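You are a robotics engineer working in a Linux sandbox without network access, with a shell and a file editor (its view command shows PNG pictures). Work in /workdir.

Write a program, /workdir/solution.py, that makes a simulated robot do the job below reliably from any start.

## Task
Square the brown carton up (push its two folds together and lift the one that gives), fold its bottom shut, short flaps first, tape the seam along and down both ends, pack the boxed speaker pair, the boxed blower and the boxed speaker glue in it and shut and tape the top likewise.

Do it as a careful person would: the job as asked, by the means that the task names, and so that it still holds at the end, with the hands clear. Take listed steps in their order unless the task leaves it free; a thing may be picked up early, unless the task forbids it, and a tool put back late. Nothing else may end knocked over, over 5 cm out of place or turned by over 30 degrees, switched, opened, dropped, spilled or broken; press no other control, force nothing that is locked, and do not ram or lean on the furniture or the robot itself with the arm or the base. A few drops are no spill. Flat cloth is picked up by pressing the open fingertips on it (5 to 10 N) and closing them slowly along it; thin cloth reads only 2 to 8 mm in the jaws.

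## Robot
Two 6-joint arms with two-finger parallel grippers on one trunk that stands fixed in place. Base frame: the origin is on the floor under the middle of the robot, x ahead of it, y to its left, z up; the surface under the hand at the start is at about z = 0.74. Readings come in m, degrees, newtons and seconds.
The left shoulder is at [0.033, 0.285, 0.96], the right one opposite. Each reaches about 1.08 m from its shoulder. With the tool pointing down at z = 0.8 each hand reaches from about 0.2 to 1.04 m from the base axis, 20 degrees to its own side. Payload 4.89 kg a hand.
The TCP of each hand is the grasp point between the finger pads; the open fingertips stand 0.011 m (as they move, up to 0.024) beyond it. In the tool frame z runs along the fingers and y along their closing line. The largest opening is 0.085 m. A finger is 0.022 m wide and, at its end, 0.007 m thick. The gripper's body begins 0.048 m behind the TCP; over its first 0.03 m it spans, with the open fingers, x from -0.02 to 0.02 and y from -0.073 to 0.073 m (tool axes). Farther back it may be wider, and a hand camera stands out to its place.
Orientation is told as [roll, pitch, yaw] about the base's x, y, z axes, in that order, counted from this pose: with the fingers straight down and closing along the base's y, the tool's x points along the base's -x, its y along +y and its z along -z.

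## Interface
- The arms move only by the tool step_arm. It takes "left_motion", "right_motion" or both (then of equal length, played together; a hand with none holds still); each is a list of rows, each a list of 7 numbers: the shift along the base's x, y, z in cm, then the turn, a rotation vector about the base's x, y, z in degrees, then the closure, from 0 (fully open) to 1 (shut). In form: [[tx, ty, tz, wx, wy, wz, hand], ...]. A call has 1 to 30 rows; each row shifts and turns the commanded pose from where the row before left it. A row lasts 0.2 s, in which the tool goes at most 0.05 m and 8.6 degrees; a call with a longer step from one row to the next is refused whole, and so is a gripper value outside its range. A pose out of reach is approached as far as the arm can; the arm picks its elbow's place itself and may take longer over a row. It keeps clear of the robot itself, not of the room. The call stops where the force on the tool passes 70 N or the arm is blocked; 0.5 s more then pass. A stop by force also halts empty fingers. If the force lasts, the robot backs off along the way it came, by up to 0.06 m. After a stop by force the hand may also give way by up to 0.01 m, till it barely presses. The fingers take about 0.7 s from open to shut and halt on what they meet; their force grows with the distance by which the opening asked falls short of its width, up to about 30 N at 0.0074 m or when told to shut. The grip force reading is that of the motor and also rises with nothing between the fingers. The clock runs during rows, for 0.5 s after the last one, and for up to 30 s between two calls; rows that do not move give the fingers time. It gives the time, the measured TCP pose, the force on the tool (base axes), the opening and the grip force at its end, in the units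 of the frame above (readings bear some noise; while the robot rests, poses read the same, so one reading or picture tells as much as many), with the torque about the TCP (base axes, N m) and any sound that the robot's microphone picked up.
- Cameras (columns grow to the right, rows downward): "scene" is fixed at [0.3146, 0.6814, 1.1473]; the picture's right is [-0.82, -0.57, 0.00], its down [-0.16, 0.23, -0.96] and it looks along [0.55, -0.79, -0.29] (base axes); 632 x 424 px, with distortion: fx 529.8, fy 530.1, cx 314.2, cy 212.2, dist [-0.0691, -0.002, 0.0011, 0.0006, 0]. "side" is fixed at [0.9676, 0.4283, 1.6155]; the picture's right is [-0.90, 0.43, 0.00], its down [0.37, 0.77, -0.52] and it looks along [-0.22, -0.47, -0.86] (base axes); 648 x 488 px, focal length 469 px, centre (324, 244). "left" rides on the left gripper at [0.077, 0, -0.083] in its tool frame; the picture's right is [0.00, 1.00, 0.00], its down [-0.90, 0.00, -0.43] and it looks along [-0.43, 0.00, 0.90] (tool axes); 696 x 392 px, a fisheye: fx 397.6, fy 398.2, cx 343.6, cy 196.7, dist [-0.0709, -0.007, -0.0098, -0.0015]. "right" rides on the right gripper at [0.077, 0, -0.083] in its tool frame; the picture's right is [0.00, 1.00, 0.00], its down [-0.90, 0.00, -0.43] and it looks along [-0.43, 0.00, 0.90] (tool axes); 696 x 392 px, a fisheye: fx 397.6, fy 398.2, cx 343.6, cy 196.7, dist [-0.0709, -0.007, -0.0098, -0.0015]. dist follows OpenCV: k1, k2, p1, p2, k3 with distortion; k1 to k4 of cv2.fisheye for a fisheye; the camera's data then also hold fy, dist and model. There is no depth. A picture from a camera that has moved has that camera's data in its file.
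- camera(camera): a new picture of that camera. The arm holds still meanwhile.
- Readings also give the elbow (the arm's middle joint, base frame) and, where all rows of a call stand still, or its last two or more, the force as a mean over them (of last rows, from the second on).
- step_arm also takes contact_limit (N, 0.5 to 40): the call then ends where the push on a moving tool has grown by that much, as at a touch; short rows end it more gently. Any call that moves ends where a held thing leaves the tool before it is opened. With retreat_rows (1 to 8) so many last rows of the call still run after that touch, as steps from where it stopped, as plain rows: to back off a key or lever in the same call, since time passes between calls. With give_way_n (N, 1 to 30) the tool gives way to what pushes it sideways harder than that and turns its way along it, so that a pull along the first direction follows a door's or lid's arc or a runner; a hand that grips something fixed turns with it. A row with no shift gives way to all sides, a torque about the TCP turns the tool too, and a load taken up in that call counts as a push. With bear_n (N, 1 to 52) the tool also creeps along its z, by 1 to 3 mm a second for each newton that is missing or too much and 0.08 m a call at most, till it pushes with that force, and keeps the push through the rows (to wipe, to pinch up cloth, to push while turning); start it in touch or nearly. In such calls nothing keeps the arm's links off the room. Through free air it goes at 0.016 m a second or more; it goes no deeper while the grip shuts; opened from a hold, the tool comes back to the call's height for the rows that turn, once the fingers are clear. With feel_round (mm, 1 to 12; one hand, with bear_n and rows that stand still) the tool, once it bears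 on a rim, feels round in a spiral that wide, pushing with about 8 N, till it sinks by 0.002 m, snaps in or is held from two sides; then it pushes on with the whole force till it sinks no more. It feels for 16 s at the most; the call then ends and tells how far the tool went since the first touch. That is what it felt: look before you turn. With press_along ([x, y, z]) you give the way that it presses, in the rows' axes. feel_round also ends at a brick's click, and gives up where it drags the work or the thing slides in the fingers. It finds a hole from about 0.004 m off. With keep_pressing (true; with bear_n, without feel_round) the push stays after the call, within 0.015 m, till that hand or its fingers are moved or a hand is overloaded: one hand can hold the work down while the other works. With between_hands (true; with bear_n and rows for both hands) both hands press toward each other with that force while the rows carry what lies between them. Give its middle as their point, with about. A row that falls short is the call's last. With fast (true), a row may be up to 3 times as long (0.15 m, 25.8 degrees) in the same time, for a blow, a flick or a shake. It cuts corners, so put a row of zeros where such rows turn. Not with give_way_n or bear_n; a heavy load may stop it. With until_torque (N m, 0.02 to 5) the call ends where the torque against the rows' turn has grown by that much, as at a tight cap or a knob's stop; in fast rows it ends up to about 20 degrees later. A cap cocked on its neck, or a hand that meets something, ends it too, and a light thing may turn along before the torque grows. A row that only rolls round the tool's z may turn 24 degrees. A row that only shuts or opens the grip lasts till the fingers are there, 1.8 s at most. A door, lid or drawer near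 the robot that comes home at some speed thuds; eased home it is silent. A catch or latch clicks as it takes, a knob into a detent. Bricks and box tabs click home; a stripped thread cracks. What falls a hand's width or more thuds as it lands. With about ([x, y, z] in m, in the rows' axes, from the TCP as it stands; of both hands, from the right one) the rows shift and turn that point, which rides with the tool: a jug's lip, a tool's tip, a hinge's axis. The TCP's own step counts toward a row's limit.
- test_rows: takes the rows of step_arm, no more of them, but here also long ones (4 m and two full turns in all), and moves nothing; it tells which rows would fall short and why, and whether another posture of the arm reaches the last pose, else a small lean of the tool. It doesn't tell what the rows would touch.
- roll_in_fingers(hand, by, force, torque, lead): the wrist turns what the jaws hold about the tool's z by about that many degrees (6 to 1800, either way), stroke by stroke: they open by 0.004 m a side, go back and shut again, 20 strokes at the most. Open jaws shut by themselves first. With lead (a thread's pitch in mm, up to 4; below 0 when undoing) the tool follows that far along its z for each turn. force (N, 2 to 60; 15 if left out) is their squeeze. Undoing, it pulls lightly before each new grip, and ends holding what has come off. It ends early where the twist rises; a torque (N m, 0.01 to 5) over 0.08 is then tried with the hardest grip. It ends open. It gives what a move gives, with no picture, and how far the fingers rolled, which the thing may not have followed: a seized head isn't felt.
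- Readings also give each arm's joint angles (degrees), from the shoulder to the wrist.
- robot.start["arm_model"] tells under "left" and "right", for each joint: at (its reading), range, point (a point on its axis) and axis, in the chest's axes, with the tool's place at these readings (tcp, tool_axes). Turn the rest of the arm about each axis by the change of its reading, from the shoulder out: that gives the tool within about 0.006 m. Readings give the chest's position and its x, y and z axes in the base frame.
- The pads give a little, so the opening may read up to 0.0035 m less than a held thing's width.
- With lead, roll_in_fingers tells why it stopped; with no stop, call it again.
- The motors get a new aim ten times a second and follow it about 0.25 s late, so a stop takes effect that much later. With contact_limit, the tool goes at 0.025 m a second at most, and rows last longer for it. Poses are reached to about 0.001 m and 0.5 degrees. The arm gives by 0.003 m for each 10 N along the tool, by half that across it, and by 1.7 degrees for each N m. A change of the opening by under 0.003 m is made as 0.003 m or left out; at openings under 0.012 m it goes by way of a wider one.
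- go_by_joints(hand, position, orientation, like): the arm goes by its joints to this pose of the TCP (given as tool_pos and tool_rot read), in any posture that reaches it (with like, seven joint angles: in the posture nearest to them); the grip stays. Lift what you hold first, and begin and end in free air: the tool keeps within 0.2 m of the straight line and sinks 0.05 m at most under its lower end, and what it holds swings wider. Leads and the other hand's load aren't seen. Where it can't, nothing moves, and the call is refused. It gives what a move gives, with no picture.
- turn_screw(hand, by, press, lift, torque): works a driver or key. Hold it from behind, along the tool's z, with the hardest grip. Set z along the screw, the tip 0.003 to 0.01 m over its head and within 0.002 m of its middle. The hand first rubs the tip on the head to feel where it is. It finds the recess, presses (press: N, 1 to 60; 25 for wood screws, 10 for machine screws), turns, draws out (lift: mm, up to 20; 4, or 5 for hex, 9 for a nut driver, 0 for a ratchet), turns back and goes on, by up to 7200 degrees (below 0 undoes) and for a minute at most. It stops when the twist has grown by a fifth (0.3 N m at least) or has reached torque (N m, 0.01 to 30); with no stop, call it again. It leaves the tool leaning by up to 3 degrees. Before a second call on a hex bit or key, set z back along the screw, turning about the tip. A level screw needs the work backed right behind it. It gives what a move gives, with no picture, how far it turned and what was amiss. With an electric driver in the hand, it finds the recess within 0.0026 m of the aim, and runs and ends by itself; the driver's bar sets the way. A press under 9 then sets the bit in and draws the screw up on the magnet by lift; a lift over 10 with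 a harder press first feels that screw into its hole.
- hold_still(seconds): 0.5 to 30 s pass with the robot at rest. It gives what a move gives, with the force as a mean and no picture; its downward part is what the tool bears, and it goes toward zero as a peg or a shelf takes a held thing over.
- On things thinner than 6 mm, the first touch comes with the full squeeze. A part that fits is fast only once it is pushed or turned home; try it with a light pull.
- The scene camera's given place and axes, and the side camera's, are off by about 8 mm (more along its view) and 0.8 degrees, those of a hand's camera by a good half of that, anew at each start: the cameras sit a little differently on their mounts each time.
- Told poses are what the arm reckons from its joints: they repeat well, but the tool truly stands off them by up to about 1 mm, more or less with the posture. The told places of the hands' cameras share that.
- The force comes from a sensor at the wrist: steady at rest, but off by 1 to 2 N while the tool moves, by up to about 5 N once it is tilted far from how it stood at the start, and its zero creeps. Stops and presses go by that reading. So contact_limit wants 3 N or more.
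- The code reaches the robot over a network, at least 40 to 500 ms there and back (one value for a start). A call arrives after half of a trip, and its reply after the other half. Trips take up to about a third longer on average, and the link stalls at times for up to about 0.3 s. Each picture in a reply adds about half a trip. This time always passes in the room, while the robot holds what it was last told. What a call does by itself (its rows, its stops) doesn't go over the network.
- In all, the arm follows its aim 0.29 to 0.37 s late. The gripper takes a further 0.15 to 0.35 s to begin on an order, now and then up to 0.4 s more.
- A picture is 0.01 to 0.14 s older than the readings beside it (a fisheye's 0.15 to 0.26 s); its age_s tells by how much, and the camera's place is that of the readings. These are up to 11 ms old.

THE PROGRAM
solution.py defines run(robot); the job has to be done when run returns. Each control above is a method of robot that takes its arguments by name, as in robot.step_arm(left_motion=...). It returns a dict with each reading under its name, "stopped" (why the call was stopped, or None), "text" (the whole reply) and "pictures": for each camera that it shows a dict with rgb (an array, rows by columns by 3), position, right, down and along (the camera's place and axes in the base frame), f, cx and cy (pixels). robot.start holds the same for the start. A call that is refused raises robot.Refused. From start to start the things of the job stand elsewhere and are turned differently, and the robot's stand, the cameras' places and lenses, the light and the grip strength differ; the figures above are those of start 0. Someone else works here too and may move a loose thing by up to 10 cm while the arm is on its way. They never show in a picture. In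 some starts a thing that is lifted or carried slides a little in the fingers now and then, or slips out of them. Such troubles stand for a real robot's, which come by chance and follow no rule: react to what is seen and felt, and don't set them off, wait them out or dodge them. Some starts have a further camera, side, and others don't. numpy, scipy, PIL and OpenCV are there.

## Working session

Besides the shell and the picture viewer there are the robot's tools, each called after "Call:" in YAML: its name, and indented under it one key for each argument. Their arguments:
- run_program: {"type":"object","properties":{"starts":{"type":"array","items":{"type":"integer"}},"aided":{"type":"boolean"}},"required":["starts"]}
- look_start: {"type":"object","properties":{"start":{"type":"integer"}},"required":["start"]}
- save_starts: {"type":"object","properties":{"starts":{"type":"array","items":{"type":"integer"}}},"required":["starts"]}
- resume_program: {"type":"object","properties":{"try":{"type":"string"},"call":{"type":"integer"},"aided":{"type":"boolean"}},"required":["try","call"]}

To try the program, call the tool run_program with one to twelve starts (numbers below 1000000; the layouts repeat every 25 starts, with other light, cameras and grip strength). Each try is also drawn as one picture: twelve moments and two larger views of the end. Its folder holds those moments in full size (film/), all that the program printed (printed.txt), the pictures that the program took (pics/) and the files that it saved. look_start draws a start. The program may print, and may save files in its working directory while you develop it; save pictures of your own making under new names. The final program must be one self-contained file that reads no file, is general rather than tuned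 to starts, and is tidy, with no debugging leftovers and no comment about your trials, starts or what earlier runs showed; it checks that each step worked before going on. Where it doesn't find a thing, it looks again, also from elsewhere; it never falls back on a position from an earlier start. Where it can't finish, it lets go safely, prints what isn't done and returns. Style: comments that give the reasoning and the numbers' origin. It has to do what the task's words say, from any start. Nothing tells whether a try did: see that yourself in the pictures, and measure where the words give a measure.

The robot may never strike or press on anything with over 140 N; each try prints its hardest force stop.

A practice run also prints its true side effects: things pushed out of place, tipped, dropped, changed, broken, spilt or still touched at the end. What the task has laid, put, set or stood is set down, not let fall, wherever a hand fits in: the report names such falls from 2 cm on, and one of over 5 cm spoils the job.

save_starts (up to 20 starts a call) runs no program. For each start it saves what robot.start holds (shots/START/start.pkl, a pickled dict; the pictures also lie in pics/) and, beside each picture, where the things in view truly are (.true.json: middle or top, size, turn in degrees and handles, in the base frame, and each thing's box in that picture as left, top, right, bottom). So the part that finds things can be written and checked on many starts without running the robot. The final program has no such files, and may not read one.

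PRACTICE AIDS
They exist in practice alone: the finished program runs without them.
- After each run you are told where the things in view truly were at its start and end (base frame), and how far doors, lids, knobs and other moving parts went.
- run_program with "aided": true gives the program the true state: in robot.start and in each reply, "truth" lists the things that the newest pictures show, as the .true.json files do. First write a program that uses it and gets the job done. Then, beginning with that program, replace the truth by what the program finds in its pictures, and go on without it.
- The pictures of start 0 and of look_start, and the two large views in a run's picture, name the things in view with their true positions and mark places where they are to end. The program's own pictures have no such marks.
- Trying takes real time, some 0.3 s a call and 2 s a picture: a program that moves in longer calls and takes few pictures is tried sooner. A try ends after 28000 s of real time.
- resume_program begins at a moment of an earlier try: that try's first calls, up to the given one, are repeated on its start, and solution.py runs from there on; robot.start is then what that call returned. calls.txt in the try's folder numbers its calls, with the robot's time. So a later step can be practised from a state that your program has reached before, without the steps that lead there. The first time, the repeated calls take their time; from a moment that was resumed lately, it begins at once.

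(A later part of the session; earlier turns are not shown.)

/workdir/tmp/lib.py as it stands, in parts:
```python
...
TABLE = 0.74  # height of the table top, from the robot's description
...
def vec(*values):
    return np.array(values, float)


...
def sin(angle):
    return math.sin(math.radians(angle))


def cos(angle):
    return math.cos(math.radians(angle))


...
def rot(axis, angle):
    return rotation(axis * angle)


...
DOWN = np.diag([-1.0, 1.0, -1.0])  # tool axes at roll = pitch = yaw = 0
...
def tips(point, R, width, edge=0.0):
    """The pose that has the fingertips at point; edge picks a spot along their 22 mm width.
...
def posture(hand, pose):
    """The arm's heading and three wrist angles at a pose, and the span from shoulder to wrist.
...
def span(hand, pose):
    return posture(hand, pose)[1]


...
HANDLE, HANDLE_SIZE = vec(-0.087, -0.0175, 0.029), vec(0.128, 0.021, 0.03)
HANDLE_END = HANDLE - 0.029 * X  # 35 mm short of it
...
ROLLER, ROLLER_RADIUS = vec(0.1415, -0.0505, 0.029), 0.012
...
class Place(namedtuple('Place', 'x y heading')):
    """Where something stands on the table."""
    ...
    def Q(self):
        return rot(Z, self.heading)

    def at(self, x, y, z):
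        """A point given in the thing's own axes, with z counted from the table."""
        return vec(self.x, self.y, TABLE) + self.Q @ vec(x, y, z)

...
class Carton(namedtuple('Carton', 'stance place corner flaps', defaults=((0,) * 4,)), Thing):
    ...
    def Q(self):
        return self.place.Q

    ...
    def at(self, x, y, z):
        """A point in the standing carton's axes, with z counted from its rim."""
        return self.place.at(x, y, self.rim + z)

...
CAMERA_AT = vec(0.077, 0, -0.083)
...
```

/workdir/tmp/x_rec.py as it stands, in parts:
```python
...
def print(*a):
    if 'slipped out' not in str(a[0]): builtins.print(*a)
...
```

View /workdir/tmp/m1.png

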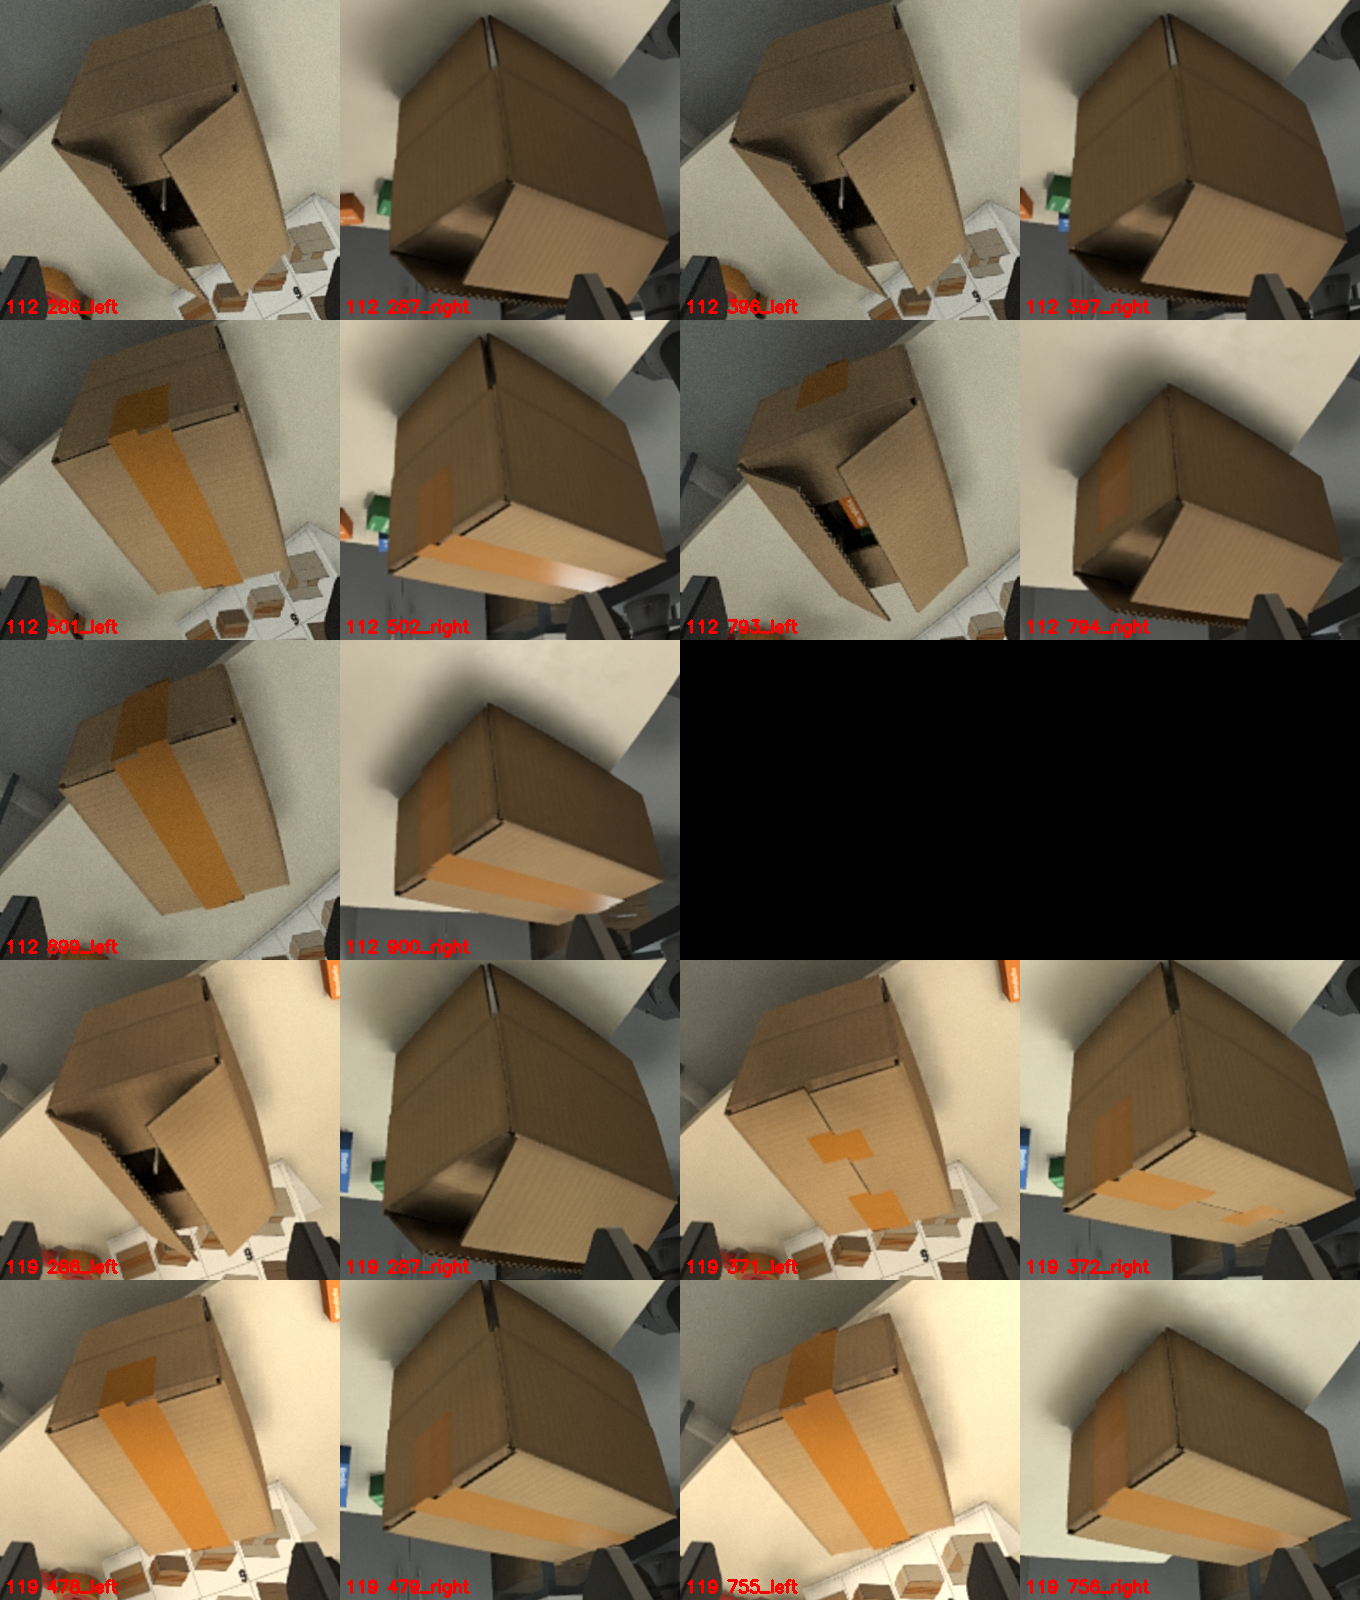

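View /workdir/tmp/m2.png

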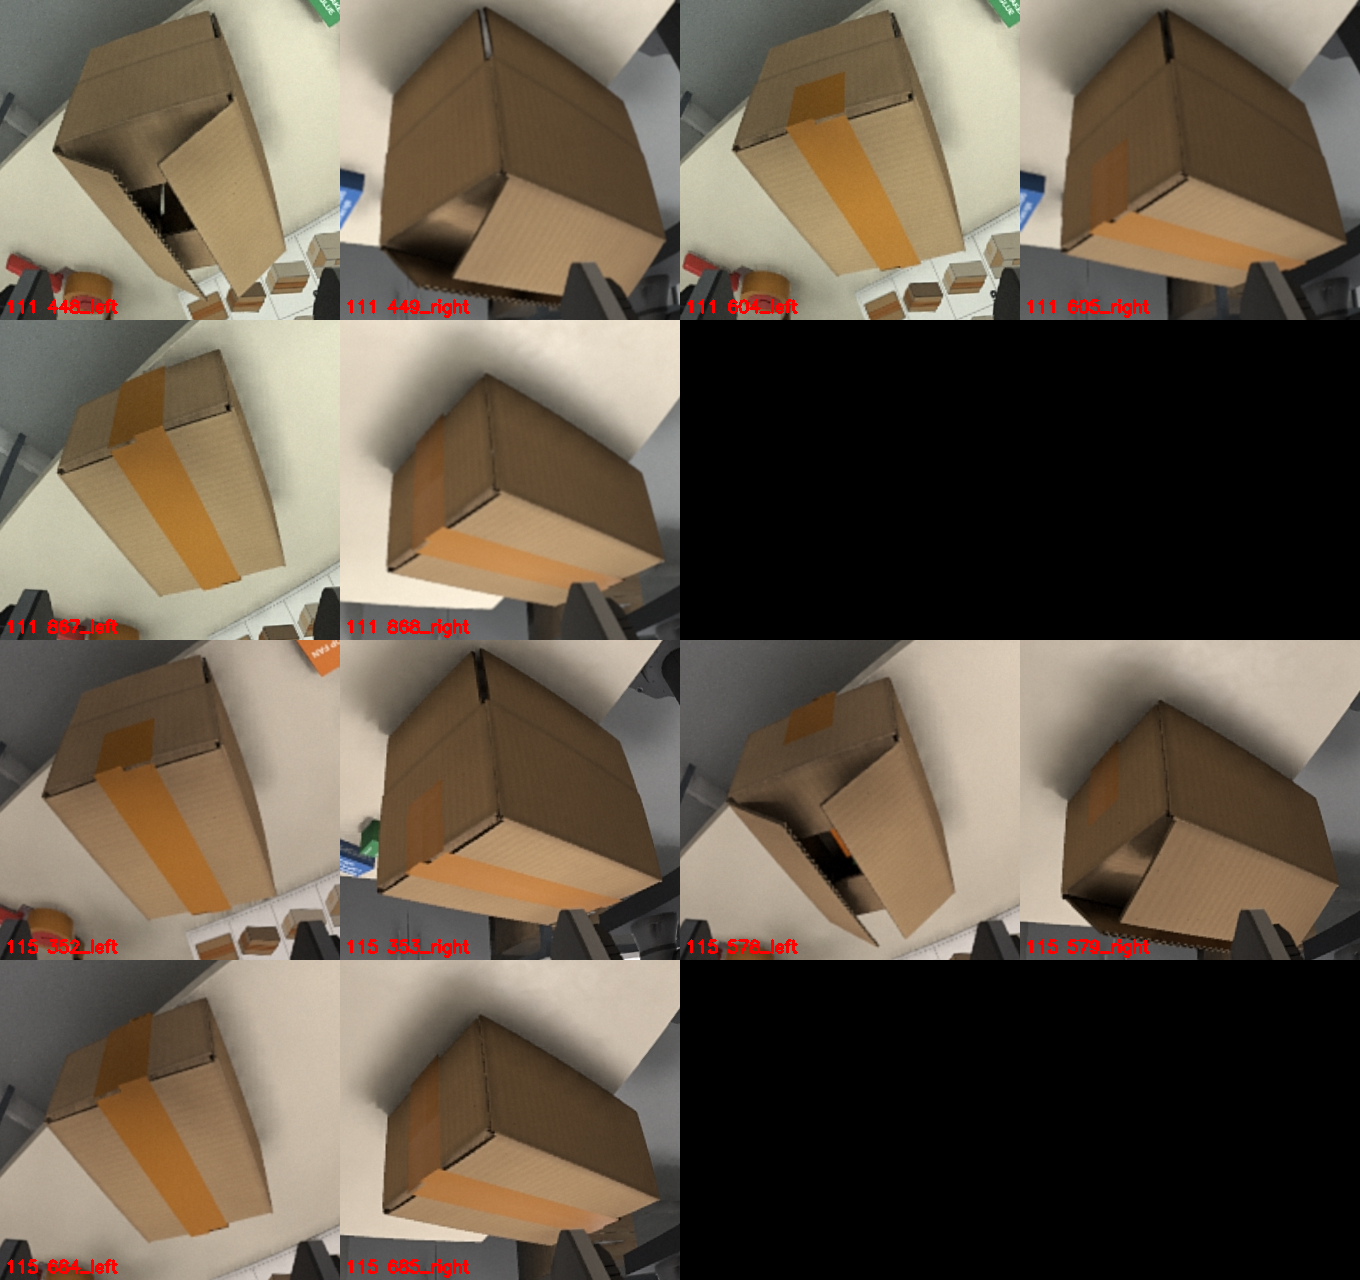

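```bash
cd /workdir/tmp; cat > t30.py <<'EOF'
from lib import *
home=Place(1.237,-0.397,48.5)
def g(x,lean,pl,spin=0):
    return tips(pl.at(x,HANDLE[1],HANDLE[2]),pl.Q@rot(Y,-lean)@DOWN@rot(Z,spin),0.021)
for lean in (35,40,45,50,60):
  for turn in (15,20,24):
    row=[]
    for d in (0.02,0.03,0.04):
        best=min((span('right',g(-0.135,lean,Place(home.x+d*cos(a),home.y+d*sin(a),home.heading-turn))),a) for a in range(90,271,10))
        row.append('%.3f@%d'%best)
    print(lean,turn,row)
# flip postures
for pl in (Place(0.82,-0.48,0),Place(0.87,-0.45,0),Place(0.95,-0.4,0),Place(0.75,-0.48,-20)):
  nose = vec(ROLLER[0] + ROLLER_RADIUS, 0, 0)
  print(pl)
  for slope,lean in ((90,105),(75,105),(60,105),(45,100),(30,75),(15,55),(0,35)):
    P=tips(pl.at(*nose + rot(Y, slope) @ (HANDLE_END - nose)), pl.Q @ rot(Y, -lean) @ DOWN, 0.0)
    a,l=posture('right',P); print('  ',slope,lean,P.p.round(3),a.round(),round(l,3),'cam',round((P.p+P.R@CAMERA_AT)[2]-TABLE,3),'wrist',round((P.p-0.242*P.R[:,2])[2]-TABLE,3))
EOF
python t30.py; cat ../src/h_plan.py
```

```text
35 15 ['0.838@170', '0.828@170', '0.818@170']
35 20 ['0.823@170', '0.812@170', '0.802@170']
35 24 ['0.812@170', '0.802@170', '0.791@170']
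40 15 ['0.828@170', '0.817@170', '0.807@170']
40 20 ['0.812@170', '0.801@170', '0.791@170']
40 24 ['0.800@170', '0.790@170', '0.780@170']
45 15 ['0.819@170', '0.809@170', '0.799@170']
45 20 ['0.803@170', '0.793@170', '0.783@170']
45 24 ['0.792@170', '0.782@170', '0.771@170']
50 15 ['0.814@170', '0.804@170', '0.794@170']
50 20 ['0.797@170', '0.787@170', '0.777@170']
50 24 ['0.786@170', '0.776@170', '0.765@170']
60 15 ['0.812@170', '0.802@170', '0.792@170']
60 20 ['0.795@170', '0.785@170', '0.775@170']
60 24 ['0.783@170', '0.773@170', '0.763@170']
Place(x=0.82, y=-0.48, heading=0)
   90 105 [ 0.979 -0.498  1.003] [ -18. -106.   73.    5.] 0.713 cam 0.167 wrist 0.201
   75 105 [ 0.908 -0.498  1.001] [ -20. -106.   71.    5.] 0.643 cam 0.166 wrist 0.199
   60 105 [ 0.84  -0.498  0.982] [ -22. -106.   69.    6.] 0.58 cam 0.146 wrist 0.179
   45 100 [ 0.779 -0.498  0.947] [ -25. -101.   65.    5.] 0.511 cam 0.117 wrist 0.165
   30 75 [ 0.731 -0.498  0.906] [-28. -73.  63.  -8.] 0.404 cam 0.113 wrist 0.229
   15 55 [ 0.701 -0.498  0.852] [-27. -52.  68. -16.] 0.37 cam 0.096 wrist 0.251
   0 35 [ 0.69  -0.498  0.789] [-25. -32.  76. -21.] 0.395 cam 0.073 wrist 0.247
Place(x=0.87, y=-0.45, heading=0)
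   90 105 [ 1.029 -0.468  1.003] [ -14. -105.   76.    4.] 0.76 cam 0.167 wrist 0.201
   75 105 [ 0.958 -0.468  1.001] [ -16. -106.   75.    4.] 0.689 cam 0.166 wrist 0.199
   60 105 [ 0.89  -0.468  0.982] [ -17. -106.   73.    5.] 0.625 cam 0.146 wrist 0.179
   45 100 [ 0.829 -0.468  0.947] [ -20. -101.   71.    4.] 0.556 cam 0.117 wrist 0.165
   30 75 [ 0.781 -0.468  0.906] [-21. -74.  69.  -6.] 0.452 cam 0.113 wrist 0.229
   15 55 [ 0.751 -0.468  0.852] [-21. -53.  73. -13.] 0.419 cam 0.096 wrist 0.251
   0 35 [ 0.74  -0.468  0.789] [-19. -33.  79. -16.] 0.444 cam 0.073 wrist 0.247
Place(x=0.95, y=-0.4, heading=0)
   90 105 [ 1.109 -0.418  1.003] [  -9. -105.   81.    2.] 0.838 cam 0.167 wrist 0.201
   75 105 [ 1.038 -0.418  1.001] [ -10. -105.   80.    3.] 0.768 cam 0.166 wrist 0.199
   60 105 [ 0.97  -0.418  0.982] [ -11. -105.   79.    3.] 0.703 cam 0.146 wrist 0.179
   45 100 [ 0.909 -0.418  0.947] [ -12. -100.   78.    2.] 0.633 cam 0.117 wrist 0.165
   30 75 [ 0.861 -0.418  0.906] [-13. -75.  77.  -4.] 0.532 cam 0.113 wrist 0.229
   15 55 [ 0.831 -0.418  0.852] [-13. -54.  79.  -8.] 0.501 cam 0.096 wrist 0.251
   0 35 [ 0.82  -0.418  0.789] [-12. -34.  83. -10.] 0.525 cam 0.073 wrist 0.247
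Place(x=0.75, y=-0.48, heading=-20)
   90 105 [ 0.893 -0.551  1.003] [ -17. -105.   93.   -1.] 0.638 cam 0.167 wrist 0.201
   75 105 [ 0.827 -0.527  1.001] [ -17. -105.   93.   -1.] 0.569 cam 0.166 wrist 0.199
   60 105 [ 0.763 -0.503  0.982] [ -16. -105.   93.   -1.] 0.509 cam 0.146 wrist 0.179
   45 100 [ 0.706 -0.483  0.947] [ -16. -100.   94.   -1.] 0.445 cam 0.117 wrist 0.165
   30 75 [ 0.66  -0.466  0.906] [-15. -75.  94.   1.] 0.343 cam 0.113 wrist 0.229
   15 55 [ 0.632 -0.456  0.852] [-15. -55.  94.   3.] 0.31 cam 0.096 wrist 0.251
   0 35 [ 0.622 -0.452  0.789] [-16. -35.  92.   3.] 0.33 cam 0.073 wrist 0.247
# ---------------------------------------------------------------------------------------------
# Making room: the boxes go to the left, where they are out of the way and can be picked up
# ---------------------------------------------------------------------------------------------

def outline(heading, size):
    """Points around a rectangle about the origin, 25 mm apart at most."""
    corners = [vec(sx * size[0], sy * size[1], 0) / 2 for sx, sy in ((1, 1), (-1, 1), (-1, -1), (1, -1))]
    points = [np.linspace(a, b, math.ceil(norm(b - a) / 0.025), endpoint=False)
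              for a, b in zip(corners, corners[1:] + corners[:1])]
    return (np.vstack(points) @ rot(Z, heading).T)[:, :2]


def distance_to(points, place, size):
    """How far points lie outside a rectangle (below zero: inside)."""
    over = np.abs((points - place[:2]) @ place.Q[:2, :2]) - np.asarray(size[:2]) / 2
    return norm(np.maximum(over, 0)) + np.minimum(over.max(-1), 0)


def footprint(carton):
    """The rectangle that the carton takes up when it is flat, or when it stands."""
    if carton.stance == 'lying':
        return carton.place.moved(-(LENGTH + WIDTH) / 2 * carton.Q @ Y), (HEIGHT + 2 * FLAP, LENGTH + WIDTH)
    return carton.place, (LENGTH + 2 * BOARD, WIDTH + 2 * BOARD)


def shortfall(wanted, value):
    return np.maximum(0, wanted - value)


def arrangements(boxes, table, carton):
    """Some good plans of where the boxes should lie, each with its cost. Those that lie well stay."""
    anywhere = grid(np.arange(0.5, 1.05, 0.01), np.arange(0.1, 0.5, 0.01), 0).reshape(-1, 3)[:, :2]
    spots, shapes, costs = {}, {}, {}
    for name, place in boxes.items():
        spots[name] = np.vstack([place[:2], anywhere])
        shapes[name] = spots[name][:, None] + outline(place.heading, BOXES[name])
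        way = norm(spots[name] - place[:2])
        # An upright hand reaches 0.88 m from its shoulder.
        costs[name] = (20 * shortfall(0.025, table.margin(shapes[name]).min(1))
                       + 8 * shortfall(norm(spots[name] - (MIRROR @ SHOULDER)[:2]), 0.88)
                       + 0.05 * way + 0.08 * (way > 0))
        gap = distance_to(shapes[name], *footprint(carton)).min(1)
        if carton.stance == 'lying':
            # The hands will work up to y = 0.15 beside the carton.
            costs[name] += 10 * shortfall(0.05, gap) + 10 * shortfall(0.15, shapes[name][..., 1].min(1))
        else:
            # The open hand stands out 50 mm beyond a box that it takes, and its camera 75 mm.
            costs[name] += 10 * shortfall(0.08, gap)

    def cost_among(name, others):
        # A finger needs 20 mm between two boxes; ask for more, as sliding is not exact.
        return costs[name] + sum(6 * shortfall(0.035, distance_to(shapes[name], place, BOXES[other]).min(1))
                                 for other, place in others.items() if other != name)

    def plan():
        return {name: Place(*spots[name][picks[name]], boxes[name].heading) for name in boxes}

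    # From where they are, and from random spots, each box in turn takes its best place among the others.
    chance = np.random.default_rng(0)
    for attempt in range(16):
        picks = {name: 0 if attempt == 0 else chance.choice(np.argsort(costs[name])[:150]) for name in boxes}
        for name in list(chance.permutation(list(boxes))) * 3:
            picks[name] = cost_among(name, plan()).argmin()
        yield sum(costs[name][picks[name]] + cost_among(name, plan())[picks[name]] for name in boxes), plan()


def freest_way(name, goal, boxes, carton):
    """How much a box rubs on other things at best on a way with one bend, and the legs of that way."""
    place, options = boxes[name], []
    x, y = vec(*goal[:2]) - place[:2]
    others = [footprint(carton)] + [(boxes[other], BOXES[other]) for other in boxes if other != name]
    for bend in ((x / 2, y / 2), (0, y), (x, 0), (x / 2, y), (x, y / 2)):
        way = np.vstack([np.linspace((0, 0), bend, 12), np.linspace(bend, (x, y), 12)])
        swept = place[:2] + way[:, None] + outline(place.heading, BOXES[name])
        rub = sum(shortfall(0.01, distance_to(swept, *other).min(1)).sum() for other in others)
        legs = [vec(*bend, 0), vec(x - bend[0], y - bend[1], 0)]
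        options.append((rub + 0.01 * sum(map(norm, legs)), legs))
    return min(options, key=lambda option: option[0])


def next_slide(boxes, table, carton):
    """The box to slide first, so that none gets in another's way, and the legs of its way; or None."""
    options = []
    for cost, plan in arrangements(boxes, table, carton):
        for order in itertools.permutations(name for name in boxes if boxes[name] != plan[name]):
            ways = [freest_way(name, plan[name], {**boxes, **{n: plan[n] for n in order[:k]}}, carton)
                    for k, name in enumerate(order)]
            options.append((cost + sum(rub for rub, _ in ways), (order[0], ways[0][1]) if order else None))
    return min(options, key=lambda option: option[0])[1]
```

```bash
cd /workdir; cat tmp/ed.py; ls -t tmp/*.py dev/*.py | head -30 | tr '\n' ' '; grep -l "def scratch" tmp/*.py dev/*.py src/*.py 2>/dev/null; for r in 078 079 080 081 082; do for d in runs/${r}_start*; do echo $d $(ls $d | grep state_06) $(grep -o "gf [0-9]*" $d/trace.txt | head -1) $(grep -c "slipped out" $d/printed.txt); done; done
```

```text
def sub(f,a,b,n=1):
    s=open('/workdir/src/'+f).read(); assert s.count(a)>=1,(f,a); assert n!=1 or s.count(a)==1,(f,a,s.count(a)); open('/workdir/src/'+f,'w').write(s.replace(a,b))
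def between(f,a,b,new):
    s=open('/workdir/src/'+f).read(); assert s.count(a)==1,(f,a,s.count(a)); i=s.index(a); j=s.index(b,i+1) if b else len(s); open('/workdir/src/'+f,'w').write(s[:i]+new+s[j:])
tmp/t30.py tmp/sc1.py tmp/lib.py tmp/mont.py tmp/tp2.py tmp/tp.py dev/final_v1.py tmp/e92.py tmp/e91.py tmp/e90.py tmp/t23.py tmp/x1.py tmp/e18.py tmp/e17.py tmp/t24.py tmp/e16.py tmp/t22.py tmp/t21.py tmp/t20.py tmp/t18.py tmp/e15.py tmp/t19.py tmp/e14.py tmp/e13.py tmp/t17.py tmp/t16.py tmp/e12.py tmp/t15.py tmp/t14.py tmp/e11.py tmp/sc1.py
tmp/x1.py
tmp/x_box.py
tmp/x_box2.py
tmp/x_hang.py
tmp/x_rec.py
tmp/x_stick.py
runs/078_start60 state_06_204.pkl 0
runs/078_start75 state_06_187.pkl 0
runs/078_start77 state_06_188.pkl 0
runs/078_start80 state_06_187.pkl 0
runs/078_start83 state_06_176.pkl 0
runs/078_start84 state_06_182.pkl 0
runs/078_start86 state_06_197.pkl 2
runs/078_start90 state_06_199.pkl 0
runs/078_start91 state_06_183.pkl 0
runs/078_start93 state_06_188.pkl 1
runs/079_start91 state_06_183.pkl gf 19 0
runs/080_start91 0
runs/081_start60 state_06_202.pkl gf 21 0
runs/081_start75 state_06_185.pkl gf 27 0
runs/081_start84 state_06_181.pkl gf 25 0
runs/081_start90 state_06_195.pkl gf 33 0
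runs/082_start84 state_06_181.pkl gf 25 0grep: runs/080_start91/trace.txt: No such file or directory
```

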